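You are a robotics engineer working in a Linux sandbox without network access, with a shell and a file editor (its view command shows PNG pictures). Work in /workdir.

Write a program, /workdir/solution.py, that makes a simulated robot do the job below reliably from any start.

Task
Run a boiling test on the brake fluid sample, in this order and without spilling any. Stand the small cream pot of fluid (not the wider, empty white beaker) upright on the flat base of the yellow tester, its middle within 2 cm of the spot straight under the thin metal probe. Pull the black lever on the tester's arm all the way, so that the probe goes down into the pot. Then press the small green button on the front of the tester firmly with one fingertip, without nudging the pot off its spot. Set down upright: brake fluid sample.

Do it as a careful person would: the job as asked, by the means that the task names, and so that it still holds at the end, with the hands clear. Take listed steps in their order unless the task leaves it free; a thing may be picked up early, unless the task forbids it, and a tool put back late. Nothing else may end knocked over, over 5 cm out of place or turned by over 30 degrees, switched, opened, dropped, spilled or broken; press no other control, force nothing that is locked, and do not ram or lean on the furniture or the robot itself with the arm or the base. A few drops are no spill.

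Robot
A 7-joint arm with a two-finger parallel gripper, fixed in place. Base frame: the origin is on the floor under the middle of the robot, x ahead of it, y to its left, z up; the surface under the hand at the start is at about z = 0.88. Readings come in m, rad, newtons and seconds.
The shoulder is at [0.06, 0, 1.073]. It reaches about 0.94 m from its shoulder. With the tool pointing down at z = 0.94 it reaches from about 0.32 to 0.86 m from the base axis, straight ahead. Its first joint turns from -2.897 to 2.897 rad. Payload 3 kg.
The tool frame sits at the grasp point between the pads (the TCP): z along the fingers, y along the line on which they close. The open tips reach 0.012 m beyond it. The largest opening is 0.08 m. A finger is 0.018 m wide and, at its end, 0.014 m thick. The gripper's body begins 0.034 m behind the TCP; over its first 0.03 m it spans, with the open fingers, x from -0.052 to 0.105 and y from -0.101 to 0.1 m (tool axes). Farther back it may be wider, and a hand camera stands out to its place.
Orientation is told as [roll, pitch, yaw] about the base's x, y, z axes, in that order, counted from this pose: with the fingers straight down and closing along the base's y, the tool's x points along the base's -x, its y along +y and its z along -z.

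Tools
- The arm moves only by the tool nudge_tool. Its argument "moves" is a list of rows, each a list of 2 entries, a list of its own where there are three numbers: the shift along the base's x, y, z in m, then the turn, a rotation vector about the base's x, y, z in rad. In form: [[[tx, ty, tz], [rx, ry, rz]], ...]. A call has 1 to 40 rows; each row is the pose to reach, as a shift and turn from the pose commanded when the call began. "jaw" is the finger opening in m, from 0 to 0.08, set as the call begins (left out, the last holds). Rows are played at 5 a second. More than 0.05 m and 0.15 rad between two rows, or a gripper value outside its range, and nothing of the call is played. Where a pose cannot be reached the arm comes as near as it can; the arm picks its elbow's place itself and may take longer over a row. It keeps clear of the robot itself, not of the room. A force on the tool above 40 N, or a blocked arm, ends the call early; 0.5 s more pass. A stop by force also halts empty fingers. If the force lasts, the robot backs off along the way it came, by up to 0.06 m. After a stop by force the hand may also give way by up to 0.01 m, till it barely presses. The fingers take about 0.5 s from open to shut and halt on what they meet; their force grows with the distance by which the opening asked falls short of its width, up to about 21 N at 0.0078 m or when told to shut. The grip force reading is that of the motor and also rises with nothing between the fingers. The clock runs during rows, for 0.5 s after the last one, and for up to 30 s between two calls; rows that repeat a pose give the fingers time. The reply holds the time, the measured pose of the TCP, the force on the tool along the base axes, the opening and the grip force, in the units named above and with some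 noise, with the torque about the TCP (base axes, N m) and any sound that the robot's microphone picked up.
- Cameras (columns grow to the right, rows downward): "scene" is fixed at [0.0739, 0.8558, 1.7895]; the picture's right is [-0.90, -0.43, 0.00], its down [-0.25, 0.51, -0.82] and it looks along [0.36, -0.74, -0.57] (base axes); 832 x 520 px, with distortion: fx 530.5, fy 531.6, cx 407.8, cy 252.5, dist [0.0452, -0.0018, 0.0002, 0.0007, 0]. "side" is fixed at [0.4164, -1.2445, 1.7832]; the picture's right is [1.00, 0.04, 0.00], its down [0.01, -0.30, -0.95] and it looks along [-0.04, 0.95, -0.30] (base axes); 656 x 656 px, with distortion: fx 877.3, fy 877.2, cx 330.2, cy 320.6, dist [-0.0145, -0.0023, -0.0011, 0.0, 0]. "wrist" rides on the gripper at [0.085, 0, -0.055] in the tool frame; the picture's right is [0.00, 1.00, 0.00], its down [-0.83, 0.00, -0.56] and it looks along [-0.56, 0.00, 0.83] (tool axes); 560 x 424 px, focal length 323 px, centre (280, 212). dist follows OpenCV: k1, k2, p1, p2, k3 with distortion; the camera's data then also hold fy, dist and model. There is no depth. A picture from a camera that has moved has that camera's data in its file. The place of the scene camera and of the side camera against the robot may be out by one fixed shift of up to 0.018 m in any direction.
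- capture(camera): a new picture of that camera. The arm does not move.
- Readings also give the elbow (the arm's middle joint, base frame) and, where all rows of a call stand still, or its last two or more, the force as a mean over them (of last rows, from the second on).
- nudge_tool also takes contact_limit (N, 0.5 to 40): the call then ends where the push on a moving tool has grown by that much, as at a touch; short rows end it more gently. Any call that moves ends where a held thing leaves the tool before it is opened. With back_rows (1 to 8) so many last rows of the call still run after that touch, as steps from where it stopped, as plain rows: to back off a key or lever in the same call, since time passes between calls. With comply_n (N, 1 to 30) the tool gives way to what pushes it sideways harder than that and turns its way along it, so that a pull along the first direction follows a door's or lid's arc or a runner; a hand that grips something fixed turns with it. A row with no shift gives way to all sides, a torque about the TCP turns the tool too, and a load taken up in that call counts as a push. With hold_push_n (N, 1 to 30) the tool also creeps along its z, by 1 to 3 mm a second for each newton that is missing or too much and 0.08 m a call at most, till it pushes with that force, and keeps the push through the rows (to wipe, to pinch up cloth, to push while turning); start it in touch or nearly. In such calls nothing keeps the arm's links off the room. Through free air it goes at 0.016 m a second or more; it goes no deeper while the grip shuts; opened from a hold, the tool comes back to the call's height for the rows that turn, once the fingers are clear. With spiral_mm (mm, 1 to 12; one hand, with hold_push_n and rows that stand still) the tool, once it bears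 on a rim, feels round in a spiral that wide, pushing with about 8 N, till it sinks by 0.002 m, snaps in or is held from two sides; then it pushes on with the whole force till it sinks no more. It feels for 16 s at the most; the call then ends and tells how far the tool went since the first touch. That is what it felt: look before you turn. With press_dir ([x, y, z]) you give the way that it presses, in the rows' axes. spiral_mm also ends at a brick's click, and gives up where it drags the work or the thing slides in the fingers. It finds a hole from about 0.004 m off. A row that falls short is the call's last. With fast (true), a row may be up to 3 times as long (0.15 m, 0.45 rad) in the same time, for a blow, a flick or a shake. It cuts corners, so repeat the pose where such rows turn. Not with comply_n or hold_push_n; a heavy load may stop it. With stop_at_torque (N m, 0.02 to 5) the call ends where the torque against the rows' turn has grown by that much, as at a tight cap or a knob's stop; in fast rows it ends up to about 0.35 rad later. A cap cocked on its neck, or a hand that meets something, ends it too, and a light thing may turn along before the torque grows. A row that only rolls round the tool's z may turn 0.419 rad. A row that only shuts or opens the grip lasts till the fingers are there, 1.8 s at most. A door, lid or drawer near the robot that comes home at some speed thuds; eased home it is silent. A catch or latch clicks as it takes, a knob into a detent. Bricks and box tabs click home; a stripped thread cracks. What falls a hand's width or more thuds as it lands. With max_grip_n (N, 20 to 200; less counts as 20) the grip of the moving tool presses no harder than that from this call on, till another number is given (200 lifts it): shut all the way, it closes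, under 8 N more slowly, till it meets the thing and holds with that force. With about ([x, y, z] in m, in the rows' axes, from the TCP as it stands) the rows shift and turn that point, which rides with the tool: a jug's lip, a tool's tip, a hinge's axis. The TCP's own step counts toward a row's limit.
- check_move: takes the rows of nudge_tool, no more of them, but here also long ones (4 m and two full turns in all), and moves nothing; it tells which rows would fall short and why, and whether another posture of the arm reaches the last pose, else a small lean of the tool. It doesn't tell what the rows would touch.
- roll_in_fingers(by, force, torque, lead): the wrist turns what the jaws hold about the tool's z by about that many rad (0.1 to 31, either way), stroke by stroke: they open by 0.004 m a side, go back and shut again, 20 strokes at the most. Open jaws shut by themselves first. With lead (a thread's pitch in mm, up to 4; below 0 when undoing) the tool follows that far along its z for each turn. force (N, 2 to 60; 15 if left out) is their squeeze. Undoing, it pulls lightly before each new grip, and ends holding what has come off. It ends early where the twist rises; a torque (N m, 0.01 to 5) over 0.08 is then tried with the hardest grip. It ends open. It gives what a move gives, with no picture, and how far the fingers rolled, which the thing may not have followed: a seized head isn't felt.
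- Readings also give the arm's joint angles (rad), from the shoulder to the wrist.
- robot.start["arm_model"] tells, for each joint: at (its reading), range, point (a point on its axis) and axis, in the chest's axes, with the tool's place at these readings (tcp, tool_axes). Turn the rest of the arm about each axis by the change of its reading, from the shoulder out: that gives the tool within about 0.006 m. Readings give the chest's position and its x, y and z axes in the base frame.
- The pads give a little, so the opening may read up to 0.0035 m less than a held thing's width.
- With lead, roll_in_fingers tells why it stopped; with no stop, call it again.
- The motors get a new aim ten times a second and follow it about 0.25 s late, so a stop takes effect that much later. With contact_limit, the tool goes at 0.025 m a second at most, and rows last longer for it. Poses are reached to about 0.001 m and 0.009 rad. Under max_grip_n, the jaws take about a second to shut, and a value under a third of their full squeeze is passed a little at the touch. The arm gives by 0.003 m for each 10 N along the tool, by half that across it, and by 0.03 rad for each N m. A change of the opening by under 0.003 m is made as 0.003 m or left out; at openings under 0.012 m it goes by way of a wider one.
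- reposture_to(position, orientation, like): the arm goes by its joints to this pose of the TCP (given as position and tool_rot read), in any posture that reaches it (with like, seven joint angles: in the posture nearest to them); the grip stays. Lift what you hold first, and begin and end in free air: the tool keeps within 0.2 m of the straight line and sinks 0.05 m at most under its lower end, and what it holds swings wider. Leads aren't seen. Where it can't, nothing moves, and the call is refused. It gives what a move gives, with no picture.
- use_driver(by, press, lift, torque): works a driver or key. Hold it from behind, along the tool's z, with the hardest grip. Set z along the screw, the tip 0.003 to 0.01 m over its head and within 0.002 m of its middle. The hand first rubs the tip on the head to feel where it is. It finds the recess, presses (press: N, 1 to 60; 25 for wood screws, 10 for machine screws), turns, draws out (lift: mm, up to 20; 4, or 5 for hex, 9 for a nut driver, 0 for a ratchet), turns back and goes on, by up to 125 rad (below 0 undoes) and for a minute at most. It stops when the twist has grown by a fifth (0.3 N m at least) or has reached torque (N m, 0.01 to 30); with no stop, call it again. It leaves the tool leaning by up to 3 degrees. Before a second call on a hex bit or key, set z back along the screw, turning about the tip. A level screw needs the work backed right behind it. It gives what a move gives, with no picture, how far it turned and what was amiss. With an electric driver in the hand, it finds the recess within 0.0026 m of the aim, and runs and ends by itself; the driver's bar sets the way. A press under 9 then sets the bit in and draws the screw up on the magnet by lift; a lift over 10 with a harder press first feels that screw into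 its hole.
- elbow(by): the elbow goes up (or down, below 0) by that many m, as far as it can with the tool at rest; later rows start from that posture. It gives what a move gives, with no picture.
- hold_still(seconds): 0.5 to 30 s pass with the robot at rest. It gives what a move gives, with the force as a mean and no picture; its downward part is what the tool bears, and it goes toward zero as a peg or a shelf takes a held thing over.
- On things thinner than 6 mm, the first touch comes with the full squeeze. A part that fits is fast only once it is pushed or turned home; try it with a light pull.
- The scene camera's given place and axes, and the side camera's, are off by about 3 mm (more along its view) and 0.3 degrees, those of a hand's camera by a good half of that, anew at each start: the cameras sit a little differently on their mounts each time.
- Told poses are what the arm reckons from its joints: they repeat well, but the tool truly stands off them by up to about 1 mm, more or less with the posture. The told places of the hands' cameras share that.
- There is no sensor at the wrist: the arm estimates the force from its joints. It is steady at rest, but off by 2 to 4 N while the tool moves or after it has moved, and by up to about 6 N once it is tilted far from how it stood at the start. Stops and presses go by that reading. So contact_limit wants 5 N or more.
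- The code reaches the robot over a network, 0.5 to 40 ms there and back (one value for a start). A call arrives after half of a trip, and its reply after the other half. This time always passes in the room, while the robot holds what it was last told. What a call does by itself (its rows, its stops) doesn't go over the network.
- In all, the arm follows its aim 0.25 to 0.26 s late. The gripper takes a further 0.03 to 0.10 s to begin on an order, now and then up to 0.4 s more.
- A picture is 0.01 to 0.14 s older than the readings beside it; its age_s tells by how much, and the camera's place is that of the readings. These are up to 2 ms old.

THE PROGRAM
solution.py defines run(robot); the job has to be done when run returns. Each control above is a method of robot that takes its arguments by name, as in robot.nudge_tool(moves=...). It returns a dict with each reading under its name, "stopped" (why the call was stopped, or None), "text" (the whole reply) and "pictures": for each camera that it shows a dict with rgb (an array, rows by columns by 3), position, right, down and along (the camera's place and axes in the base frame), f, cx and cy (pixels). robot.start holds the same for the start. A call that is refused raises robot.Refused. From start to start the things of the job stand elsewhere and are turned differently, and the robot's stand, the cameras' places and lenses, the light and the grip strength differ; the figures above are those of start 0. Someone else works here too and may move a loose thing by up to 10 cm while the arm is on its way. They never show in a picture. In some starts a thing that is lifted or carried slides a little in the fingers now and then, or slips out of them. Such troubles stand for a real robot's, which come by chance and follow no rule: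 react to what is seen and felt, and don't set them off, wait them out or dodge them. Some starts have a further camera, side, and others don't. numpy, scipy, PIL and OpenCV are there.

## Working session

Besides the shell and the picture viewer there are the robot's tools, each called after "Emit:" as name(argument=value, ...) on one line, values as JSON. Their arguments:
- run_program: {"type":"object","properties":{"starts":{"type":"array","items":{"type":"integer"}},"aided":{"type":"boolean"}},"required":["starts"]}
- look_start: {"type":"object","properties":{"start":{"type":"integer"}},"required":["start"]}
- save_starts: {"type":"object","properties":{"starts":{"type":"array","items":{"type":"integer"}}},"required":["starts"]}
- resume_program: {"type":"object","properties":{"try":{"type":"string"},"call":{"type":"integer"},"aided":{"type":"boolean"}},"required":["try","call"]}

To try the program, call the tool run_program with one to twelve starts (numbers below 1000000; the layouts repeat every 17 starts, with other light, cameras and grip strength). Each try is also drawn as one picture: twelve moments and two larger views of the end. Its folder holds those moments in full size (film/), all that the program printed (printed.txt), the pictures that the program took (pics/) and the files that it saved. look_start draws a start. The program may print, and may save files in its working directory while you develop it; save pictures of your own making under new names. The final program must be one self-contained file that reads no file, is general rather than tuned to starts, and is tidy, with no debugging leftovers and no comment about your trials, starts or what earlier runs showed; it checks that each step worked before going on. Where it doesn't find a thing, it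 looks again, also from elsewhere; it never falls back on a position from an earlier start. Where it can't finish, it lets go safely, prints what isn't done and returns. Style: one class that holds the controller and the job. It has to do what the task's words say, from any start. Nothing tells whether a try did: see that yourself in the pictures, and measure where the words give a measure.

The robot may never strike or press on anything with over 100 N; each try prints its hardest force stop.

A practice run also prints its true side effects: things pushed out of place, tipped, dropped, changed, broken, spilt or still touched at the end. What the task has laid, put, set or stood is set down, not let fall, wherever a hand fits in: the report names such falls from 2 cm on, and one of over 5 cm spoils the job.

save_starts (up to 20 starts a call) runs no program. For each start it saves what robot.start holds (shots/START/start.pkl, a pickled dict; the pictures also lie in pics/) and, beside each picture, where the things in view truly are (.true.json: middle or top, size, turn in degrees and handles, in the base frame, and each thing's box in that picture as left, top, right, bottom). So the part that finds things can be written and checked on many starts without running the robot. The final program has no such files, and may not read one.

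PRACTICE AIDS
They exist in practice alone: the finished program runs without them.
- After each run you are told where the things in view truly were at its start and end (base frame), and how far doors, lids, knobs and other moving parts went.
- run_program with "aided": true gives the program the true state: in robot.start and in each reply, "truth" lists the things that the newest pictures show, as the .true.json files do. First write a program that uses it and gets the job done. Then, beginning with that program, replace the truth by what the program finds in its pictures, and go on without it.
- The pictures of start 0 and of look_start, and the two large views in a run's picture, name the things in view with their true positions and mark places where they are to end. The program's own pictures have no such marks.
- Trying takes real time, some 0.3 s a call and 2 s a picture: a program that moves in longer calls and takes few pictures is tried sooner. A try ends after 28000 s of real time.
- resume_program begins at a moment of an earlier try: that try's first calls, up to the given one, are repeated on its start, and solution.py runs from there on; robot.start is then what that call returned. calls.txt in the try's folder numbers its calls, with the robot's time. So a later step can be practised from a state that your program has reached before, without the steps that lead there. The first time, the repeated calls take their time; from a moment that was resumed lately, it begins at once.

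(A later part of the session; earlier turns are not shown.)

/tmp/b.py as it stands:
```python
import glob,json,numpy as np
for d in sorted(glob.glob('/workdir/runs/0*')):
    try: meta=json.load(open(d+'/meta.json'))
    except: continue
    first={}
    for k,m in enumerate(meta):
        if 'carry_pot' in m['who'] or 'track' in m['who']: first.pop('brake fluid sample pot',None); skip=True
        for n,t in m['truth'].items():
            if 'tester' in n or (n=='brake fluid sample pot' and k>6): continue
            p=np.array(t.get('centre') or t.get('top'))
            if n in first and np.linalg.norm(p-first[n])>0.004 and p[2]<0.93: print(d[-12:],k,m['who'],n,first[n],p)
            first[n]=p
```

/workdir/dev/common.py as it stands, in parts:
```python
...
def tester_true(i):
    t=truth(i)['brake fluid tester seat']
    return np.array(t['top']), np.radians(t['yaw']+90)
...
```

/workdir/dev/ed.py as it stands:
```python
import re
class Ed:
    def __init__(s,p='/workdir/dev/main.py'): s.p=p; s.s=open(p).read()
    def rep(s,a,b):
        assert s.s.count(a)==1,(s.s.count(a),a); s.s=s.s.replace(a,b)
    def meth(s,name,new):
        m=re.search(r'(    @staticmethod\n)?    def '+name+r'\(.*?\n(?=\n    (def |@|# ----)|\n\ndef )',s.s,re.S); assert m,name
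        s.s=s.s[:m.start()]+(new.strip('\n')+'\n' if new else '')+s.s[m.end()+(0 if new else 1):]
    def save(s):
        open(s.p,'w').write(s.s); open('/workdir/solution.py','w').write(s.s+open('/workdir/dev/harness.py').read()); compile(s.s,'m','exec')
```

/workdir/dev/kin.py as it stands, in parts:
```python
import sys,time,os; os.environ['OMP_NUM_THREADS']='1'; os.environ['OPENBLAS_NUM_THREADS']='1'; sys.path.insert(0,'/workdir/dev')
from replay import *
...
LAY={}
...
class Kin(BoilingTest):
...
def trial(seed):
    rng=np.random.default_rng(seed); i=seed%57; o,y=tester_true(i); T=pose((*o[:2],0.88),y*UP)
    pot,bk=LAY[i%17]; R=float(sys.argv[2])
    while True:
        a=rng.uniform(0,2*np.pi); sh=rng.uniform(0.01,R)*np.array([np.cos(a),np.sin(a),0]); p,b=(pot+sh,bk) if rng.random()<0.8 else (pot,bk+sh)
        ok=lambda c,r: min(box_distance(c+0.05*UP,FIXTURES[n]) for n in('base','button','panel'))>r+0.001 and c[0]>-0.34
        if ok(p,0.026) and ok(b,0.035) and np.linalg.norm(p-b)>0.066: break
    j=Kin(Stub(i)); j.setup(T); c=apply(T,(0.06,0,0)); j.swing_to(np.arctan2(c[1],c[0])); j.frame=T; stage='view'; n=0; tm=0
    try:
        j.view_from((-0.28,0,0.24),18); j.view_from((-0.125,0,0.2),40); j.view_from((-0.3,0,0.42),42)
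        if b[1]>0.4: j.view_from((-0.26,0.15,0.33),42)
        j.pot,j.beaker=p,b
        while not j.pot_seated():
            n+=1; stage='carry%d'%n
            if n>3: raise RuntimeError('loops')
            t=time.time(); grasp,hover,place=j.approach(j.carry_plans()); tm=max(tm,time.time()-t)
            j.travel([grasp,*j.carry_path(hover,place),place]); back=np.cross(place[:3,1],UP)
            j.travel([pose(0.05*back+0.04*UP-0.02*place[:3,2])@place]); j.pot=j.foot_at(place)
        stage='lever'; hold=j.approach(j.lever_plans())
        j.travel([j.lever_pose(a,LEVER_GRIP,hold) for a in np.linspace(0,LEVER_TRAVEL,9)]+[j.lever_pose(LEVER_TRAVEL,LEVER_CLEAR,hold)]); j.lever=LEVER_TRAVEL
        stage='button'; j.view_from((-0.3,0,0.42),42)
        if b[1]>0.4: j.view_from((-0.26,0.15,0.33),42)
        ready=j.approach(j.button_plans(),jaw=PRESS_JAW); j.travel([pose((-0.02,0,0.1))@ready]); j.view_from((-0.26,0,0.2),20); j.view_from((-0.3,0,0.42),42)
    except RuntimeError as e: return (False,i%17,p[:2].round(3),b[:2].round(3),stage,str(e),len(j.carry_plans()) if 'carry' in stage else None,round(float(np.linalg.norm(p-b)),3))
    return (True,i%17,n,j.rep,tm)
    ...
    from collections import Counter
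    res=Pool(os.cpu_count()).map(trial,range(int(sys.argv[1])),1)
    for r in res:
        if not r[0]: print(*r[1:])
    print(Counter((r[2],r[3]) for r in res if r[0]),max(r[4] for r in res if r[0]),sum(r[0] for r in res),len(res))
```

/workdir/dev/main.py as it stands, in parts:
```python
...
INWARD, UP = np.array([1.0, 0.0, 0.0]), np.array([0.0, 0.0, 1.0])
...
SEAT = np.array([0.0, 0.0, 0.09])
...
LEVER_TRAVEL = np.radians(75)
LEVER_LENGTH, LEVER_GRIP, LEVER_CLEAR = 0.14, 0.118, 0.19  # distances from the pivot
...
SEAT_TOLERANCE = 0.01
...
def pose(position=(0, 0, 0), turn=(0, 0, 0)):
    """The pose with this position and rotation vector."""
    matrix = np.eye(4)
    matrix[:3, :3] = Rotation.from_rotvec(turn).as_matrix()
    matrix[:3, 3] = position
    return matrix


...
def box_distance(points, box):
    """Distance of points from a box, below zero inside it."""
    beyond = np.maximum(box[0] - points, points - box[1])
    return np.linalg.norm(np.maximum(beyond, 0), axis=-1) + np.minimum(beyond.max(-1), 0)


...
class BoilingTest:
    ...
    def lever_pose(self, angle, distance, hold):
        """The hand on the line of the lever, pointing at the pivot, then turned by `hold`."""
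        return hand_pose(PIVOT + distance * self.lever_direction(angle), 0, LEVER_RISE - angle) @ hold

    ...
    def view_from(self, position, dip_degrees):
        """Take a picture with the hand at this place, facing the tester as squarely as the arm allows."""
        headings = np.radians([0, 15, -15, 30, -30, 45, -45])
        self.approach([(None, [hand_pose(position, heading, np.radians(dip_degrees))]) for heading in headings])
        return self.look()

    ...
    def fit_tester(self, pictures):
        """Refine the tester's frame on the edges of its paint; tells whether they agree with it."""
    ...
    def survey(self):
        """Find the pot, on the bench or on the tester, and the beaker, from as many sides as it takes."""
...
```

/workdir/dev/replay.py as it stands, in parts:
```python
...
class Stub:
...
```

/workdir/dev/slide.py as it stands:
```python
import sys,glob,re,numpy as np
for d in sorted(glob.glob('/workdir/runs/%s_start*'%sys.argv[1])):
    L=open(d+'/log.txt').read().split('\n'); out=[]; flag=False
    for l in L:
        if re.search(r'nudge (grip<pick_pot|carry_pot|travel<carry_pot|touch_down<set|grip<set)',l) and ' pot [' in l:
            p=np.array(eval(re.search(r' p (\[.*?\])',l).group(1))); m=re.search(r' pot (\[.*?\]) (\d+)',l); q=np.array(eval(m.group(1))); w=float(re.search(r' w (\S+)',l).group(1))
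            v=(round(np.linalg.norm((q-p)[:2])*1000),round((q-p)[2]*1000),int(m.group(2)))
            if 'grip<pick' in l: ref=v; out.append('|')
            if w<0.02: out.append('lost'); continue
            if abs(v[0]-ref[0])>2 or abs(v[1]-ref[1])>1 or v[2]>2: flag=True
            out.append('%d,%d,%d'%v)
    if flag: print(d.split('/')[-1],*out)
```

Emit:
run_program(starts=[23,38,36,42,43,44,45,47,48,49,50,51], aided=true)

```text
start 23: the program ran to its end; ended at 129 s after 76 calls; force stops 0; side effects: none; picture: runs/013_start23/film.png
truly, at the start (base frame, m): brake fluid sample pot middle [0.406, 0.606, 0.908], turned 117.0 degrees; brake fluid tester seat top [0.58, 0.4, 0.97], turned -90.0 degrees; brake fluid tester probe lever middle [0.591, 0.348, 1.288], turned to 0.0 degrees (shut 0.0, open 75.0); brake fluid tester start button middle [0.45, 0.315, 0.935], slid to -0.0 (shut 0.0, open 0.004)
truly, at the end (base frame, m): brake fluid sample pot middle [0.581, 0.401, 0.997], turned 117.0 degrees; brake fluid tester seat top [0.58, 0.4, 0.97], turned -90.0 degrees; brake fluid tester probe lever middle [0.557, 0.348, 1.217], turned to 74.5 degrees (shut 0.0, open 75.0); brake fluid tester start button middle [0.45, 0.315, 0.935], slid to -0.0 (shut 0.0, open 0.004); brake fluid tester probe middle [0.58, 0.4, 1.076], slid to 0.1213 (shut 0.0, open 0.122); sample beaker middle [0.37, 0.838, 0.91], turned 0.0 degrees
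truly, parts that move: brake fluid tester probe lever turns from 0 (shut) to 75 (open) degrees: 0 at the start, 0 to 74.6 on the way, 74.5 at the end; brake fluid tester start button slides from 0 (shut) to 4 (open) mm: -0 at the start, -0 to 4 on the way, -0 at the end; brake fluid tester probe slides from 0 (shut) to 122 (open) mm: 0 at the start, 0 to 121.3 on the way, 121.3 at the end
Done: the pot stands under the lowered probe and the test has run.
{'pick_pot': 1}

start 38: the program ran to its end; ended at 116 s after 67 calls; force stops 0; side effects: none; picture: runs/013_start38/film.png
truly, at the start (base frame, m): brake fluid sample pot middle [0.479, 0.528, 0.908], turned 76.0 degrees; brake fluid tester seat top [0.63, 0.35, 0.97], turned -90.0 degrees; brake fluid tester probe lever middle [0.641, 0.298, 1.288], turned to 0.0 degrees (shut 0.0, open 75.0); brake fluid tester start button middle [0.5, 0.265, 0.935], slid to -0.0 (shut 0.0, open 0.004)
truly, at the end (base frame, m): brake fluid sample pot middle [0.631, 0.352, 0.997], turned 83.0 degrees; brake fluid tester seat top [0.63, 0.35, 0.97], turned -90.0 degrees; brake fluid tester probe lever middle [0.607, 0.298, 1.217], turned to 74.5 degrees (shut 0.0, open 75.0); brake fluid tester start button middle [0.5, 0.265, 0.935], slid to -0.0 (shut 0.0, open 0.004); brake fluid tester probe middle [0.63, 0.35, 1.076], slid to 0.1213 (shut 0.0, open 0.122)
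truly, parts that move: brake fluid tester probe lever turns from 0 (shut) to 75 (open) degrees: 0 at the start, 0 to 74.6 on the way, 74.5 at the end; brake fluid tester start button slides from 0 (shut) to 4 (open) mm: -0 at the start, -0 to 4 on the way, -0 at the end; brake fluid tester probe slides from 0 (shut) to 122 (open) mm: 0 at the start, 0 to 121.3 on the way, 121.3 at the end
Done: the pot stands under the lowered probe and the test has run.
{'pick_pot': 1}

start 36: the program ran to its end; ended at 115 s after 68 calls; force stops 0; side effects: none; picture: runs/013_start36/film.png
truly, at the start (base frame, m): brake fluid sample pot middle [0.439, 0.454, 0.908], turned -11.0 degrees; brake fluid tester seat top [0.63, 0.45, 0.97], turned -90.0 degrees; brake fluid tester probe lever middle [0.641, 0.398, 1.288], turned to 0.0 degrees (shut 0.0, open 75.0); brake fluid tester start button middle [0.5, 0.365, 0.935], slid to -0.0 (shut 0.0, open 0.004)
truly, at the end (base frame, m): brake fluid sample pot middle [0.631, 0.451, 0.997], turned -11.0 degrees; brake fluid tester seat top [0.63, 0.45, 0.97], turned -90.0 degrees; brake fluid tester probe lever middle [0.607, 0.398, 1.217], turned to 74.5 degrees (shut 0.0, open 75.0); brake fluid tester start button middle [0.5, 0.365, 0.935], slid to -0.0 (shut 0.0, open 0.004); brake fluid tester probe middle [0.63, 0.45, 1.076], slid to 0.1212 (shut 0.0, open 0.122)
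truly, parts that move: brake fluid tester probe lever turns from 0 (shut) to 75 (open) degrees: 0 at the start, 0 to 74.5 on the way, 74.5 at the end; brake fluid tester start button slides from 0 (shut) to 4 (open) mm: -0 at the start, -0 to 4 on the way, -0 at the end; brake fluid tester probe slides from 0 (shut) to 122 (open) mm: 0 at the start, 0 to 121.2 on the way, 121.2 at the end
Done: the pot stands under the lowered probe and the test has run.
{'pick_pot': 1}

start 42: the program ran to its end; ended at 128 s after 78 calls; force stops 0; side effects: none; picture: runs/013_start42/film.png
truly, at the start (base frame, m): brake fluid sample pot middle [0.477, 0.552, 0.908], turned 152.0 degrees; brake fluid tester seat top [0.73, 0.35, 0.97], turned -90.0 degrees; brake fluid tester probe lever middle [0.741, 0.298, 1.288], turned to 0.0 degrees (shut 0.0, open 75.0); brake fluid tester start button middle [0.6, 0.265, 0.935], slid to -0.0 (shut 0.0, open 0.004)
truly, at the end (base frame, m): brake fluid sample pot middle [0.729, 0.352, 0.997], turned 158.0 degrees; brake fluid tester seat top [0.73, 0.35, 0.97], turned -90.0 degrees; brake fluid tester probe lever middle [0.707, 0.298, 1.217], turned to 74.5 degrees (shut 0.0, open 75.0); brake fluid tester start button middle [0.6, 0.265, 0.935], slid to -0.0 (shut 0.0, open 0.004); brake fluid tester probe middle [0.73, 0.35, 1.076], slid to 0.1212 (shut 0.0, open 0.122); sample beaker middle [0.52, 0.793, 0.91], turned 0.0 degrees
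truly, parts that move: brake fluid tester probe lever turns from 0 (shut) to 75 (open) degrees: 0 at the start, 0 to 74.5 on the way, 74.5 at the end; brake fluid tester start button slides from 0 (shut) to 4 (open) mm: -0 at the start, -0 to 4 on the way, -0 at the end; brake fluid tester probe slides from 0 (shut) to 122 (open) mm: 0 at the start, 0 to 121.2 on the way, 121.2 at the end
Done: the pot stands under the lowered probe and the test has run.
{'pick_pot': 1}

start 43: the program ran to its end; ended at 113 s after 65 calls; force stops 0; side effects: none; picture: runs/013_start43/film.png
truly, at the start (base frame, m): brake fluid sample pot middle [0.475, 0.403, 0.908], turned 137.0 degrees; brake fluid tester seat top [0.63, 0.45, 0.97], turned -90.0 degrees; brake fluid tester probe lever middle [0.641, 0.398, 1.288], turned to 0.0 degrees (shut 0.0, open 75.0); brake fluid tester start button middle [0.5, 0.365, 0.935], slid to -0.0 (shut 0.0, open 0.004)
truly, at the end (base frame, m): brake fluid sample pot middle [0.631, 0.45, 0.997], turned 145.0 degrees; brake fluid tester seat top [0.63, 0.45, 0.97], turned -90.0 degrees; brake fluid tester probe lever middle [0.607, 0.398, 1.217], turned to 74.5 degrees (shut 0.0, open 75.0); brake fluid tester start button middle [0.5, 0.365, 0.935], slid to -0.0 (shut 0.0, open 0.004); brake fluid tester probe middle [0.63, 0.45, 1.076], slid to 0.1212 (shut 0.0, open 0.122)
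truly, parts that move: brake fluid tester probe lever turns from 0 (shut) to 75 (open) degrees: 0 at the start, 0 to 74.5 on the way, 74.5 at the end; brake fluid tester start button slides from 0 (shut) to 4 (open) mm: -0 at the start, -0 to 4 on the way, -0 at the end; brake fluid tester probe slides from 0 (shut) to 122 (open) mm: 0 at the start, 0 to 121.2 on the way, 121.2 at the end
Done: the pot stands under the lowered probe and the test has run.
{'pick_pot': 1}

start 44: the program ran to its end; ended at 113 s after 66 calls; force stops 0; side effects: none; picture: runs/013_start44/film.png
truly, at the start (base frame, m): brake fluid sample pot middle [0.392, 0.524, 0.908], turned -128.0 degrees; brake fluid tester seat top [0.58, 0.4, 0.97], turned -90.0 degrees; brake fluid tester probe lever middle [0.591, 0.348, 1.288], turned to 0.0 degrees (shut 0.0, open 75.0); brake fluid tester start button middle [0.45, 0.315, 0.935], slid to -0.0 (shut 0.0, open 0.004)
truly, at the end (base frame, m): brake fluid sample pot middle [0.582, 0.401, 0.997], turned -169.0 degrees; brake fluid tester seat top [0.58, 0.4, 0.97], turned -90.0 degrees; brake fluid tester probe lever middle [0.557, 0.348, 1.217], turned to 74.5 degrees (shut 0.0, open 75.0); brake fluid tester start button middle [0.45, 0.315, 0.935], slid to -0.0 (shut 0.0, open 0.004); brake fluid tester probe middle [0.58, 0.4, 1.076], slid to 0.1212 (shut 0.0, open 0.122)
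truly, parts that move: brake fluid tester probe lever turns from 0 (shut) to 75 (open) degrees: 0 at the start, 0 to 74.5 on the way, 74.5 at the end; brake fluid tester start button slides from 0 (shut) to 4 (open) mm: -0 at the start, -0 to 4 on the way, -0 at the end; brake fluid tester probe slides from 0 (shut) to 122 (open) mm: 0 at the start, 0 to 121.2 on the way, 121.2 at the end
Done: the pot stands under the lowered probe and the test has run.
{'pick_pot': 1}

start 45: the program ran to its end; ended at 160 s after 92 calls; force stops 0; side effects: none; picture: runs/013_start45/film.png
truly, at the start (base frame, m): brake fluid sample pot middle [0.327, 0.628, 0.908], turned -97.0 degrees; brake fluid tester seat top [0.58, 0.4, 0.97], turned -90.0 degrees; brake fluid tester probe lever middle [0.591, 0.348, 1.288], turned to 0.0 degrees (shut 0.0, open 75.0); brake fluid tester start button middle [0.45, 0.315, 0.935], slid to -0.0 (shut 0.0, open 0.004)
truly, at the end (base frame, m): brake fluid sample pot middle [0.581, 0.401, 0.997], turned -112.0 degrees; brake fluid tester seat top [0.58, 0.4, 0.97], turned -90.0 degrees; brake fluid tester probe lever middle [0.557, 0.348, 1.217], turned to 74.5 degrees (shut 0.0, open 75.0); brake fluid tester start button middle [0.45, 0.315, 0.935], slid to -0.0 (shut 0.0, open 0.004); brake fluid tester probe middle [0.58, 0.4, 1.076], slid to 0.1212 (shut 0.0, open 0.122); sample beaker middle [0.37, 0.827, 0.91], turned 0.0 degrees
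truly, parts that move: brake fluid tester probe lever turns from 0 (shut) to 75 (open) degrees: 0 at the start, 0 to 74.5 on the way, 74.5 at the end; brake fluid tester start button slides from 0 (shut) to 4 (open) mm: -0 at the start, -0 to 4 on the way, -0 at the end; brake fluid tester probe slides from 0 (shut) to 122 (open) mm: 0 at the start, 0 to 121.2 on the way, 121.2 at the end
Done: the pot stands under the lowered probe and the test has run.
{'pick_pot': 2}

start 47: the program ran to its end; ended at 126 s after 76 calls; force stops 0; side effects: none; picture: runs/013_start47/film.png
truly, at the start (base frame, m): brake fluid sample pot middle [0.348, 0.656, 0.908], turned -79.0 degrees; brake fluid tester seat top [0.58, 0.4, 0.97], turned -90.0 degrees; brake fluid tester probe lever middle [0.591, 0.348, 1.288], turned to 0.0 degrees (shut 0.0, open 75.0); brake fluid tester start button middle [0.45, 0.315, 0.935], slid to -0.0 (shut 0.0, open 0.004)
truly, at the end (base frame, m): brake fluid sample pot middle [0.58, 0.4, 0.997], turned -79.0 degrees; brake fluid tester seat top [0.58, 0.4, 0.97], turned -90.0 degrees; brake fluid tester probe lever middle [0.557, 0.348, 1.217], turned to 74.5 degrees (shut 0.0, open 75.0); brake fluid tester start button middle [0.45, 0.315, 0.935], slid to -0.0 (shut 0.0, open 0.004); brake fluid tester probe middle [0.58, 0.4, 1.076], slid to 0.1213 (shut 0.0, open 0.122); sample beaker middle [0.37, 0.85, 0.91], turned 0.0 degrees
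truly, parts that move: brake fluid tester probe lever turns from 0 (shut) to 75 (open) degrees: 0 at the start, 0 to 74.6 on the way, 74.5 at the end; brake fluid tester start button slides from 0 (shut) to 4 (open) mm: -0 at the start, -0 to 4 on the way, -0 at the end; brake fluid tester probe slides from 0 (shut) to 122 (open) mm: 0 at the start, 0 to 121.3 on the way, 121.3 at the end
Done: the pot stands under the lowered probe and the test has run.
{'pick_pot': 1}

start 48: the program ran to its end; ended at 141 s after 85 calls; force stops 0; side effects: none; picture: runs/013_start48/film.png
truly, at the start (base frame, m): brake fluid sample pot middle [0.379, 0.616, 0.908], turned -175.0 degrees; brake fluid tester seat top [0.53, 0.55, 0.97], turned -90.0 degrees; brake fluid tester probe lever middle [0.541, 0.498, 1.288], turned to 0.0 degrees (shut 0.0, open 75.0); brake fluid tester start button middle [0.4, 0.465, 0.935], slid to -0.0 (shut 0.0, open 0.004)
truly, at the end (base frame, m): brake fluid sample pot middle [0.532, 0.552, 0.997], turned -174.0 degrees; brake fluid tester seat top [0.53, 0.55, 0.97], turned -90.0 degrees; brake fluid tester probe lever middle [0.507, 0.498, 1.217], turned to 74.5 degrees (shut 0.0, open 75.0); brake fluid tester start button middle [0.4, 0.465, 0.935], slid to -0.0 (shut 0.0, open 0.004); brake fluid tester probe middle [0.53, 0.55, 1.076], slid to 0.1213 (shut 0.0, open 0.122); sample beaker middle [0.32, 0.735, 0.91], turned 0.0 degrees
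truly, parts that move: brake fluid tester probe lever turns from 0 (shut) to 75 (open) degrees: 0 at the start, 0 to 74.6 on the way, 74.5 at the end; brake fluid tester start button slides from 0 (shut) to 4 (open) mm: -0 at the start, -0 to 4 on the way, -0 at the end; brake fluid tester probe slides from 0 (shut) to 122 (open) mm: 0 at the start, 0 to 121.3 on the way, 121.3 at the end
Done: the pot stands under the lowered probe and the test has run.
{'pick_pot': 2}

start 49: the program ran to its end; ended at 117 s after 66 calls; force stops 0; side effects: none; picture: runs/013_start49/film.png
truly, at the start (base frame, m): brake fluid sample pot middle [0.366, 0.53, 0.908], turned 54.0 degrees; brake fluid tester seat top [0.58, 0.35, 0.97], turned -90.0 degrees; brake fluid tester probe lever middle [0.591, 0.298, 1.288], turned to 0.0 degrees (shut 0.0, open 75.0); brake fluid tester start button middle [0.45, 0.265, 0.935], slid to -0.0 (shut 0.0, open 0.004)
truly, at the end (base frame, m): brake fluid sample pot middle [0.582, 0.35, 0.997], turned 47.0 degrees; brake fluid tester seat top [0.58, 0.35, 0.97], turned -90.0 degrees; brake fluid tester probe lever middle [0.557, 0.298, 1.217], turned to 74.5 degrees (shut 0.0, open 75.0); brake fluid tester start button middle [0.45, 0.265, 0.935], slid to -0.0 (shut 0.0, open 0.004); brake fluid tester probe middle [0.58, 0.35, 1.076], slid to 0.1213 (shut 0.0, open 0.122)
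truly, parts that move: brake fluid tester probe lever turns from 0 (shut) to 75 (open) degrees: 0 at the start, 0 to 74.6 on the way, 74.5 at the end; brake fluid tester start button slides from 0 (shut) to 4 (open) mm: -0 at the start, -0 to 4 on the way, -0 at the end; brake fluid tester probe slides from 0 (shut) to 122 (open) mm: 0 at the start, 0 to 121.3 on the way, 121.3 at the end
Done: the pot stands under the lowered probe and the test has run.
{'pick_pot': 1}

start 50: the program ran to its end; ended at 115 s after 67 calls; force stops 0; side effects: none; picture: runs/013_start50/film.png
truly, at the start (base frame, m): brake fluid sample pot middle [0.273, 0.599, 0.908], turned -117.0 degrees; brake fluid tester seat top [0.53, 0.55, 0.97], turned -90.0 degrees; brake fluid tester probe lever middle [0.541, 0.498, 1.288], turned to 0.0 degrees (shut 0.0, open 75.0); brake fluid tester start button middle [0.4, 0.465, 0.935], slid to -0.0 (shut 0.0, open 0.004)
truly, at the end (base frame, m): brake fluid sample pot middle [0.53, 0.549, 0.997], turned -114.0 degrees; brake fluid tester seat top [0.53, 0.55, 0.97], turned -90.0 degrees; brake fluid tester probe lever middle [0.507, 0.498, 1.217], turned to 74.5 degrees (shut 0.0, open 75.0); brake fluid tester start button middle [0.4, 0.465, 0.935], slid to -0.0 (shut 0.0, open 0.004); brake fluid tester probe middle [0.53, 0.55, 1.076], slid to 0.1213 (shut 0.0, open 0.122)
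truly, parts that move: brake fluid tester probe lever turns from 0 (shut) to 75 (open) degrees: 0 at the start, 0 to 74.6 on the way, 74.5 at the end; brake fluid tester start button slides from 0 (shut) to 4 (open) mm: -0 at the start, -0 to 4 on the way, -0 at the end; brake fluid tester probe slides from 0 (shut) to 122 (open) mm: 0 at the start, 0 to 121.3 on the way, 121.3 at the end
Done: the pot stands under the lowered probe and the test has run.
{'pick_pot': 1}

start 51: the program ran to its end; ended at 113 s after 65 calls; force stops 0; side effects: none; picture: runs/013_start51/film.png
truly, at the start (base frame, m): brake fluid sample pot middle [0.37, 0.343, 0.908], turned 70.0 degrees; brake fluid tester seat top [0.58, 0.35, 0.97], turned -90.0 degrees; brake fluid tester probe lever middle [0.591, 0.298, 1.288], turned to 0.0 degrees (shut 0.0, open 75.0); brake fluid tester start button middle [0.45, 0.265, 0.935], slid to -0.0 (shut 0.0, open 0.004)
truly, at the end (base frame, m): brake fluid sample pot middle [0.581, 0.35, 0.997], turned 69.0 degrees; brake fluid tester seat top [0.58, 0.35, 0.97], turned -90.0 degrees; brake fluid tester probe lever middle [0.557, 0.298, 1.217], turned to 74.5 degrees (shut 0.0, open 75.0); brake fluid tester start button middle [0.45, 0.265, 0.935], slid to -0.0 (shut 0.0, open 0.004); brake fluid tester probe middle [0.58, 0.35, 1.076], slid to 0.1213 (shut 0.0, open 0.122)
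truly, parts that move: brake fluid tester probe lever turns from 0 (shut) to 75 (open) degrees: 0 at the start, 0 to 74.6 on the way, 74.5 at the end; brake fluid tester start button slides from 0 (shut) to 4 (open) mm: -0 at the start, -0 to 4 on the way, -0 at the end; brake fluid tester probe slides from 0 (shut) to 122 (open) mm: 0 at the start, 0 to 121.3 on the way, 121.3 at the end
Done: the pot stands under the lowered probe and the test has run.
{'pick_pot': 1}
```

```bash
cd /workdir && python dev/summ.py 013; python dev/slide.py 013; python /tmp/b.py | grep 013_
```

```text
23 fit 2 [0.0011 0.    ] -0.13 rim+ 0.83 rim- 0.42 gripF [4] w ['0.0219'] swingF [6, 18] 9 lev [0.0, 74.5] btnF [4, 11] td 2   heard ['click'] 
36 fit 2 [-0.0009  0.0009] 0.35 rim+ 0.88 rim- 0.32 gripF [2] w ['0.0218'] swingF [5, 14] 9 lev [-0.5, 74.0] btnF [6, 14] td 2   heard ['click'] 
38 fit 2 [0.0029 0.0029] 0.38 rim+ 0.83 rim- 0.48 gripF [11] w ['0.0218'] swingF [8, 22] 10 lev [0.0, 72.5] btnF [4, 11] td 2   heard ['click'] 
42 fit 2 [-0.0017  0.0011] 0.11 rim+ 0.8 rim- 0.45 gripF [2] w ['0.0221'] swingF [10, 14] 8 lev [-2.0, 73.5] btnF [4, 15] td 2   heard ['click'] 
43 fit 2 [0.0028 0.0001] 0.05 rim+ 0.89 rim- 0.44 gripF [4] w ['0.0218'] swingF [9, 16] 8 lev [2.0, 74.0] btnF [3, 10] td 2   heard ['click'] 
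44 fit 2 [0.0019 0.0016] 0.24 rim+ 0.78 rim- None gripF [10] w ['0.0219'] swingF [8, 15] 8 lev [0.0, 73.5] btnF [6, 15] td 2   heard ['click'] 
45 fit 2 [0.0003 0.0004] 0.08 rim+ 0.82 rim- 0.46 gripF [4] w ['0.0218'] swingF [8, 15] 8 lev [0.5, 74.5] btnF [5, 10] td 4   heard ['click'] 
47 fit 2 [0.0015 0.0026] 0.15 rim+ 0.87 rim- 0.42 gripF [15] w ['0.022'] swingF [13, 23] 9 lev [-1.0, 72.5] btnF [8, 15] td 2   heard ['click'] 
48 fit 2 [0.0007 0.0011] 0.2 rim+ 0.63 rim- 0.67 gripF [3] w ['0.0219'] swingF [5, 15] 10 lev [0.0, 74.5] btnF [4, 9] td 4   heard ['click'] 
49 fit 2 [0.0042 0.    ] -0.11 rim+ 0.74 rim- None gripF [1] w ['0.0221'] swingF [11, 23] 9 lev [2.0, 74.0] btnF [6, 14] td 2   heard ['click'] 
50 fit 2 [ 0.0024 -0.    ] -0.17 rim+ 0.81 rim- 0.47 gripF [9] w ['0.0218'] swingF [10, 21] 9 lev [0.0, 73.5] btnF [6, 15] td 2   heard ['click'] 
51 fit 2 [0.0038 0.0024] -0.1 rim+ 0.87 rim- 0.31 gripF [3] w ['0.022'] swingF [7, 15] 8 lev [1.5, 73.0] btnF [4, 14] td 2   heard ['click'] 
013_start42 | 5,-15,0 6,-16,1 7,-16,1 6,-17,1 7,-16,1 6,-16,1 6,-16,0
013_start45 | 4,-16,0 1,-27,8 2,-27,8 2,-28,8 1,-27,8 2,-28,8 4,-30,0 | 3,-15,0 2,-16,0 6,-16,0 5,-15,0 7,-15,0 6,-15,0 6,-15,0
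```

```bash
cd /workdir && sed -n '1,66p;136,355p' dev/main.py; python -m pyflakes dev/main.py 2>&1 | head; awk 'length>120{print FILENAME": "FNR": "length}' dev/main.py
```

```text
"""Boiling test on a brake fluid sample: seat the pot, pull the lever, press the button.

Poses are 4x4 matrices. Unless said otherwise, they and all points are in the tester's frame:
the origin is on the bench straight under the probe, x runs from the tester's front to its
back, y to the left of someone who faces it, z up.
"""
import itertools

import cv2
import numpy as np
from scipy.optimize import least_squares
from scipy.spatial.transform import Rotation

BENCH_Z = 0.88
INWARD, UP = np.array([1.0, 0.0, 0.0]), np.array([0.0, 0.0, 1.0])

# The tester and its surroundings; a box is its lowest and its highest corner.
BASE = np.array([[-0.12, -0.13, 0.0], [0.24, 0.13, 0.09]])
COLUMN = np.array([[0.15, -0.04, 0.09], [0.22, 0.04, 0.38]])
BEAM = np.array([[-0.03, -0.035, 0.32], [0.15, 0.035, 0.38]])
FIXTURES = {
    "bench": np.array([[-0.37, -0.31, -0.06], [0.34, 2.0, 0.0]]),
    "shelf": np.array([[0.10, -0.31, 0.56], [0.34, 2.0, 0.9]]),
    "base": BASE,
    "column": COLUMN,
    "beam": BEAM,
    "probe": np.array([[-0.006, -0.006, 0.217], [0.006, 0.006, 0.417]]),
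    "button": np.array([[-0.136, -0.099, 0.041], [-0.12, -0.071, 0.069]]),
    "panel": np.array([[-0.125, -0.03, 0.025], [-0.12, 0.115, 0.075]]),
}
SEAT = np.array([0.0, 0.0, 0.09])
REGRASP_SPOTS = np.array([[-0.07, -0.06, 0.09], [-0.07, 0.06, 0.09]])
BUTTON = np.array([-0.136, -0.085, 0.055])
LAMP = np.array([-0.124, 0.107, 0.06])
PIVOT = np.array([0.04, -0.052, 0.35])
LEVER_RISE = np.radians(63.4)  # of the lever at rest, above the level
LEVER_TRAVEL = np.radians(75)
LEVER_LENGTH, LEVER_GRIP, LEVER_CLEAR = 0.14, 0.118, 0.19  # distances from the pivot
HANDLE_RADIUS = 0.011
HANDLE_SEEN = 0.68  # least edge score of the handle

# The cups: radius of the middle of the rim, and height.
POT_RADIUS, POT_HEIGHT = 0.025, 0.055
BEAKER_RADIUS, BEAKER_HEIGHT = 0.0335, 0.06
RIM_SEEN, RIM_SURE = 0.55, 0.68  # rim scores from which a cup counts as seen, and as certain
SEAT_TOLERANCE = 0.01
SET_DOWN_GAP = 0.012  # from this height on the pot is lowered by feel

# The hand in the tool frame: palm, its thick middle, the box on its back, the wrist's ear.
HAND_BOXES = np.array([
    [[-0.022, -0.103, -0.108], [0.022, 0.103, -0.034]],
    [[-0.032, -0.05, -0.108], [0.032, 0.05, -0.05]],
    [[-0.052, -0.017, -0.083], [-0.03, 0.017, -0.045]],
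    [[-0.035, 0.03, -0.14], [0.035, 0.095, -0.108]],
])
# Spheres (x, y, z, radius): the camera, then the wrist.
HAND_SPHERES = np.array([[0.092, 0, -0.066, 0.018]] + [[0, 0, -z, 0.048] for z in (0.13, 0.16, 0.19, 0.22, 0.25)])
OPEN, PRESS_JAW = 0.08, 0.036
FINGER_THICKNESS, FINGER_REACH = 0.014, 0.012
PAD_AHEAD = 0.003  # the pads' middle beyond the TCP
GRIP_HEIGHT = 0.042  # of the pads' middle over the pot's foot
LOW_DIP = np.radians(20)  # the camera stays short of the probe, the hand's back above the base
STEEP_DIPS = np.radians([50, 65, 80])

JOINT_MARGIN = 0.1
ATTEMPTS = 3

def yellowness(rgb):
    """About 0.8 on the tester's paint, 0.4 on cream and 0 on grey."""
    red, green, blue = np.moveaxis(np.asarray(rgb, np.float32), -1, 0)
    return (np.minimum(red, 1.3 * green) - blue) / (np.maximum(red, green) + 15)


class BoilingTest:
    """Controls the arm and does the job. A step that cannot be done raises RuntimeError."""

    def __init__(self, robot):
        self.robot = robot
        self.state = robot.start
        self.frame = np.eye(4)  # the tester's frame in the base frame
        self.aim = self.measured()  # the commanded pose, in the base frame
        self.jaw = OPEN
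        self.pot = None  # the middle of its foot, while it stands at a known place
        self.beaker = None
        self.held_rim = None  # the middle of the pot's rim in the tool frame, while it is held
        self.rim_radius = POT_RADIUS  # as it appeared when the pot was last seen standing
        self.lever = 0.0
        spots = grid((-0.36, -0.3, 0), (0.1, 0.55, 0), 0.0025)
        self.bench_spots = spots[box_distance(spots, BASE) > 0.015]  # where a cup may stand

        model = robot.start["arm_model"]
        chest = pose(robot.start["chest position"])
        chest[:3, :3] = np.transpose(robot.start["chest axes"])
        tool = pose(model["tcp"])
        tool[:3, :3] = np.transpose(model["tool_axes"])
        self.model_tool = chest @ tool
        self.model_joints = np.array(model["at"])
        self.model_points = apply(chest, model["point"])
        self.model_axes = np.array(model["axis"]) @ chest[:3, :3].T
        self.low, self.high = np.transpose(model["range"])
        filled = [(grid(*box, 0.01), box) for box in HAND_BOXES]
        self.hand_points = np.vstack([points[box_distance(points, box) > -1e-6] for points, box in filled])

    # ---- The job

    def run(self):
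        steps = [
            ("find the tester", self.find_tester),
            ("stand the pot under the probe", self.seat_pot),
            ("pull the lever", self.pull_lever),
            ("start the test with the button", self.start_test),
        ]
        for index, (_, step) in enumerate(steps):
            try:
                step()
            except (RuntimeError, self.robot.Refused) as trouble:
                print(f"Stopped: {trouble}. Not done: {'; '.join(name for name, _ in steps[index:])}.")
                self.let_go()
                return
        print("Done: the pot stands under the lowered probe and the test has run.")

    def find_tester(self):
        """Fix the tester's frame: roughly from the height of the start, then from close by."""
        hints = [spot for spot in map(self.yellow_spot, self.robot.start["pictures"].values()) if spot is not None]
        bearings = [np.arctan2(spot[1], spot[0]) for spot in hints] + [0.0, 0.8, 1.6, -0.8, -1.6]
        for bearing in bearings:
            self.swing_to(bearing)
            if self.recognise_tester(self.look()):
                break
        else:
            raise RuntimeError("the tester is not to be seen")
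        pictures = [self.view_from((-0.28, 0.0, 0.24), 18), self.view_from((-0.125, 0.0, 0.2), 40)]
        if not self.fit_tester(pictures):
            raise RuntimeError("the tester's outline is not clear")

    def seat_pot(self):
        """Carry the pot until it is seen standing under the probe."""
        for _ in range(3 * ATTEMPTS):
            if self.pot is None:
                self.survey()
            if self.pot_seated():
                return
            grasp, hover, place = self.approach(self.carry_plans())
            lifted, *onward = self.carry_path(hover, place)
            if not (self.pick_pot(grasp, hover) and self.carry_pot([lifted], grasp)):
                continue
            if self.allowance(grasp)[2] > POT_HEIGHT - GRIP_HEIGHT:
                # It hangs by its rim: put it back and grip it anew.
                onward, place = [hover, pose(SET_DOWN_GAP * UP) @ grasp], grasp
            if self.carry_pot(onward, place):
                self.set_pot_down(place)
        if not self.pot_seated():
            raise RuntimeError("the pot does not stand under the probe")

    def pot_seated(self):
        return self.pot is not None and np.linalg.norm(self.pot - SEAT) < SEAT_TOLERANCE

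    def pick_pot(self, grasp, hover):
        """From above the pot, take hold of it, unless things are no longer where the plan has them."""
        planned, self.pot = self.pot, None
        picture = self.look()
        seen = self.pot_near(picture, planned)
        if seen is None or np.linalg.norm(seen - planned) > 0.01 or self.beaker_moved(picture):
            return False
        grasp, hover = (pose(seen - planned) @ stage for stage in (grasp, hover))
        if self.move([hover, grasp], step=0.005, contact_limit=6) and not self.pot_gone(seen, 0.005):
            if abs(self.grip(0.0) - 2 * POT_RADIUS) < 0.006:
                self.held_rim = apply(np.linalg.inv(self.measured()), seen + POT_HEIGHT * UP)
                return True
        self.grip(OPEN)
        self.travel([hover], step=0.015)
        return False

    def carry_pot(self, path, place):
        """Take the held pot along a path toward its place; tells whether the fingers still hold it."""
        for stage in path:
            arrived = self.move([pose(self.allowance(place)) @ stage], step=0.012, turn_step=0.06)
            if not (arrived and self.track_held_pot()):
                self.let_go()
                return False
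        return True

    def allowance(self, place):
        """The shift of the hand at a place that makes up for the pot's sliding in the fingers."""
        shift = self.foot_at(place) - (apply(place, self.held_rim) - POT_HEIGHT * UP)
        ahead = np.cross(UP, place[:3, 1])
        # The hand has no room any nearer to the probe, or any lower.
        return shift - max(shift @ ahead, 0) * ahead - min(shift[2], 0) * UP

    def set_pot_down(self, place):
        """Lower the pot till it is borne, let go, draw back and see where it stands."""
        self.touch_down(pose(self.allowance(place) - SET_DOWN_GAP * UP) @ place, step=0.001)
        self.grip(OPEN)
        self.held_rim = None
        back = np.cross(place[:3, 1], UP)
        self.travel([pose(0.05 * back + 0.04 * UP - 0.02 * place[:3, 2]) @ self.commanded()], step=0.012)
        self.pot = self.pot_near(self.look(), self.foot_at(place))

    def pull_lever(self):
        """Take the lever by its end, swing it down to its stop and see that it stays there."""
        for attempt in range(ATTEMPTS):
            hold = self.approach(self.lever_plans())
            if attempt == 0 and self.pot_gone(self.pot, SEAT_TOLERANCE):
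                self.pot = None
                self.seat_pot()
                continue
            self.track_lever()
            self.travel([self.lever_pose(self.lever, LEVER_CLEAR, hold)])
            pulled = 0.0
            if self.move([self.lever_pose(self.lever, LEVER_GRIP, hold)], step=0.005, contact_limit=8):
                if abs(self.grip(0.0) - 2 * HANDLE_RADIUS) < 0.005:
                    self.swing_lever(hold)
                    self.lever = pulled = self.hand_lever_angle()
                self.move([self.lever_pose(self.lever, LEVER_GRIP, hold)] * 3, jaw=OPEN)
            self.travel([self.lever_pose(self.lever, LEVER_CLEAR, hold)], step=0.015)
            self.track_lever()
            if pulled > LEVER_TRAVEL - np.radians(3) and self.lever > pulled - np.radians(6):
                return
        raise RuntimeError("the lever does not go all the way down")

    def swing_lever(self, hold):
        """Follow the lever's arc, the last of it in small steps until the stop is felt."""
        angle = max(self.lever, LEVER_TRAVEL - np.radians(5))
        arc = [self.lever_pose(part, LEVER_GRIP, hold) for part in np.linspace(self.lever, angle, 30)[1:]]
        if not self.move(arc):
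            return
        pull = -self.lever_direction(LEVER_TRAVEL - np.pi / 2)
        running = self.push(pull)
        while angle < LEVER_TRAVEL + np.radians(9):
            before = self.hand_lever_angle()
            angle += np.radians(1)
            if not self.move([self.lever_pose(angle, LEVER_GRIP, hold)]):
                return
            stalled = self.hand_lever_angle() - before < np.radians(0.4)
            if self.push(pull) > 33 or (stalled and self.push(pull) > running + 7):
                return

    def start_test(self):
        """Press the button, and see that the test runs to its end with the pot on its spot."""
        for _ in range(ATTEMPTS):
            self.check_pot()
            self.press_button()
            if self.await_lamp():
                self.check_pot()
                return
        raise RuntimeError("the tester's DONE lamp stays dark")

    def check_pot(self):
        self.survey()
        if not self.pot_seated():
            raise RuntimeError("the pot has left its spot")

    def press_button(self):
        """Push the button with one fingertip until it clicks or resists, then firmly home."""
        ready = self.approach(self.button_plans(), jaw=PRESS_JAW)
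        at_rest = self.push(INWARD)
        for depth in np.arange(0.008, 0.033, 0.002):
            self.move([pose(depth * INWARD) @ ready], step=0.002)
            if "click" in self.state["text"] or self.push(INWARD) > at_rest + 21:
                break
        self.move([pose((depth + 0.005) * INWARD) @ ready], step=0.002)
        self.travel([ready], step=0.005)
        self.travel([pose((-0.02, 0, 0.1)) @ ready], step=0.02)

    def await_lamp(self):
        """Watch the tester's DONE lamp with the hand clear; tells whether it lights."""
        self.view_from((-0.26, 0.0, 0.2), 20)
        for _ in range(6):
            self.state = self.robot.hold_still(seconds=12)
            if self.lamp_lit(self.look()):
                return True
        return False

    def let_go(self):
        """Set down what is held on whatever is under it, open the hand and draw it back."""
        if self.jaw > 0:
            return
        if self.held_rim is not None and self.state["gripper_width"] > POT_RADIUS:
            self.touch_down(pose((GRIP_HEIGHT - 0.005 - self.measured()[2, 3]) * UP) @ self.commanded(), step=0.002)
        self.held_rim = None
        self.grip(OPEN)
        self.move([pose(0.02 * UP) @ self.commanded() @ pose(-0.06 * UP)], step=0.005, contact_limit=8)

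    # ---- Plans: each is (what the step needs to know, the path that the hand is to take)

    def carry_plans(self):
python3.13: No module named pyflakes
dev/main.py: 405: 123
```

```bash
cd /workdir && cat > /tmp/e.py <<'E'
import sys; sys.path.insert(0,'/workdir/dev')
from ed import Ed
e=Ed()
e.rep('''        pictures = [self.view_from((-0.28, 0.0, 0.24), 18), self.view_from((-0.125, 0.0, 0.2), 40)]
        if not self.fit_tester(pictures):
            raise RuntimeError("the tester's outline is not clear")
''','''        for side in (0.0, -0.06, 0.06):
            if self.fit_tester([self.view_from((-0.28, side, 0.24), 18), self.view_from((-0.125, side, 0.2), 40)]):
                return
        raise RuntimeError("the tester's outline is not clear")
''')
e.rep("SEAT_TOLERANCE = 0.01\n","SEAT_TOLERANCE, SEAT_LIMIT = 0.01, 0.017  # how far off its spot the pot may be set down, and may end\n")
e.meth('pot_seated','''
    def pot_seated(self, tolerance=SEAT_TOLERANCE):
        return self.pot is not None and np.linalg.norm(self.pot - SEAT) < tolerance
''')
e.rep('''        self.survey()
        if not self.pot_seated():
            raise RuntimeError("the pot has left''','''        self.survey()
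        if not self.pot_seated(SEAT_LIMIT):
            raise RuntimeError("the pot has left''')
e.rep("(depth + 0.005)","(depth + 0.006)"); e.rep("at_rest + 21","at_rest + 20")
e.rep('''            path = [self.lever_pose(self.lever, LEVER_CLEAR, hold), *arc, self.lever_pose(LEVER_TRAVEL, LEVER_CLEAR, hold)]
''','''            before, after = (self.lever_pose(angle, LEVER_CLEAR, hold) for angle in (self.lever, LEVER_TRAVEL))
            path = [before, *arc, after]
''')
e.save()
E
python /tmp/e.py; python - <<'E'
import sys; sys.path.insert(0,'/workdir/dev'); sys.argv=['',1,0.1]
from kin import *
for i in range(17):
    o,y=tester_true(i); T=pose((*o[:2],0.88),y*UP); print(i,np.linalg.inv(T)[:2,3].round(2),round(-np.degrees(y)),LAY[i][0][:2].round(2),LAY[i][1][:2].round(2))
s=open('/workdir/dev/kin.py').read()
s=s.replace("    j=Kin(Stub(i))","""    if len(sys.argv)>3:
        while True:
            rb=np.array([rng.uniform(-0.8,-0.5),rng.uniform(-0.65,0.65)])
            if 0.55<np.linalg.norm(rb)<0.85 and np.linalg.norm(rb-p[:2])<0.82: break
        br=np.arctan2(-rb[1],-rb[0]); yaw=np.round((br+rng.uniform(-0.9,0.9))/(np.pi/4))*np.pi/4
        T=np.linalg.inv(pose((*rb,-0.88),yaw*UP)); tag=(rb.round(2).tolist(),round(np.degrees(yaw)))
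    else: tag=i%17
    j=Kin(Stub(i))""").replace("(False,i%17,","(False,tag,")
open('/workdir/dev/kin.py','w').write(s)
E
time timeout 560 python dev/kin.py 160 0.04 R
```

```text
0 [-0.58 -0.35] 0 [-0.21 -0.01] [-0.21  0.3 ]
1 [-0.63 -0.45] -270 [-0.18  0.22] [-0.21  0.38]
2 [-0.63 -0.45] 0 [-0.19  0.01] [-0.21  0.31]
3 [-0.63 -0.35] 0 [-0.25  0.17] [-0.21  0.29]
4 [-0.63 -0.35] 0 [-0.15  0.18] [-0.18  0.35]
5 [-0.63 -0.4 ] 45 [-0.24  0.  ] [-0.21  0.19]
6 [-0.58 -0.4 ] 0 [-0.17  0.21] [-0.21  0.44]
7 [-0.63 -0.35] -270 [-0.15  0.02] [-0.21  0.23]
8 [-0.73 -0.35] 0 [-0.25  0.2 ] [-0.21  0.44]
9 [-0.63 -0.45] 0 [-0.16 -0.05] [-0.21  0.26]
10 [-0.58 -0.4 ] 0 [-0.19  0.12] [-0.21  0.22]
11 [-0.58 -0.4 ] 0 [-0.25  0.23] [-0.21  0.42]
12 [-0.58  0.5 ] -90 [-0.23 -0.03] [-0.21  0.25]
13 [-0.58 -0.4 ] 0 [-0.23  0.26] [-0.21  0.45]
14 [-0.53 -0.55] 0 [-0.15  0.07] [-0.21  0.18]
15 [-0.58 -0.35] 0 [-0.22  0.18] [-0.21  0.32]
16 [-0.53 -0.55] 0 [-0.26  0.05] [-0.21  0.29]
real	9m20.015s
user	0m0.620s
sys	0m0.099s
```

```bash
cd /workdir && pkill -f kin.py; cat > /tmp/e.py <<'E'
import sys; sys.path.insert(0,'/workdir/dev')
from ed import Ed
e=Ed()
e.rep('''    beyond = np.maximum(box[0] - points, points - box[1])
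    return np.linalg.norm(np.maximum(beyond, 0), axis=-1) + np.minimum(beyond.max(-1), 0)
''','''    beyond = np.array([np.maximum(low - x, x - high) for x, low, high in zip(np.moveaxis(points, -1, 0), *box)])
    return np.linalg.norm(np.maximum(beyond, 0), axis=0) + np.minimum(beyond.max(0), 0)
''')
e.save()
s=open('/workdir/dev/kin.py').read()
s=s.replace('''    res=Pool(os.cpu_count()).map(trial,range(int(sys.argv[1])),1)
    for r in res:
        if not r[0]: print(*r[1:])
''','''    res=[]
    for r in Pool(os.cpu_count()).imap(trial,range(int(sys.argv[1])),1):
        res.append(r)
        if not r[0]: print(len(res)-1,*r[1:],flush=True)
''')
open('/workdir/dev/kin.py','w').write(s)
E
python /tmp/e.py
```

```text
(no output)
```

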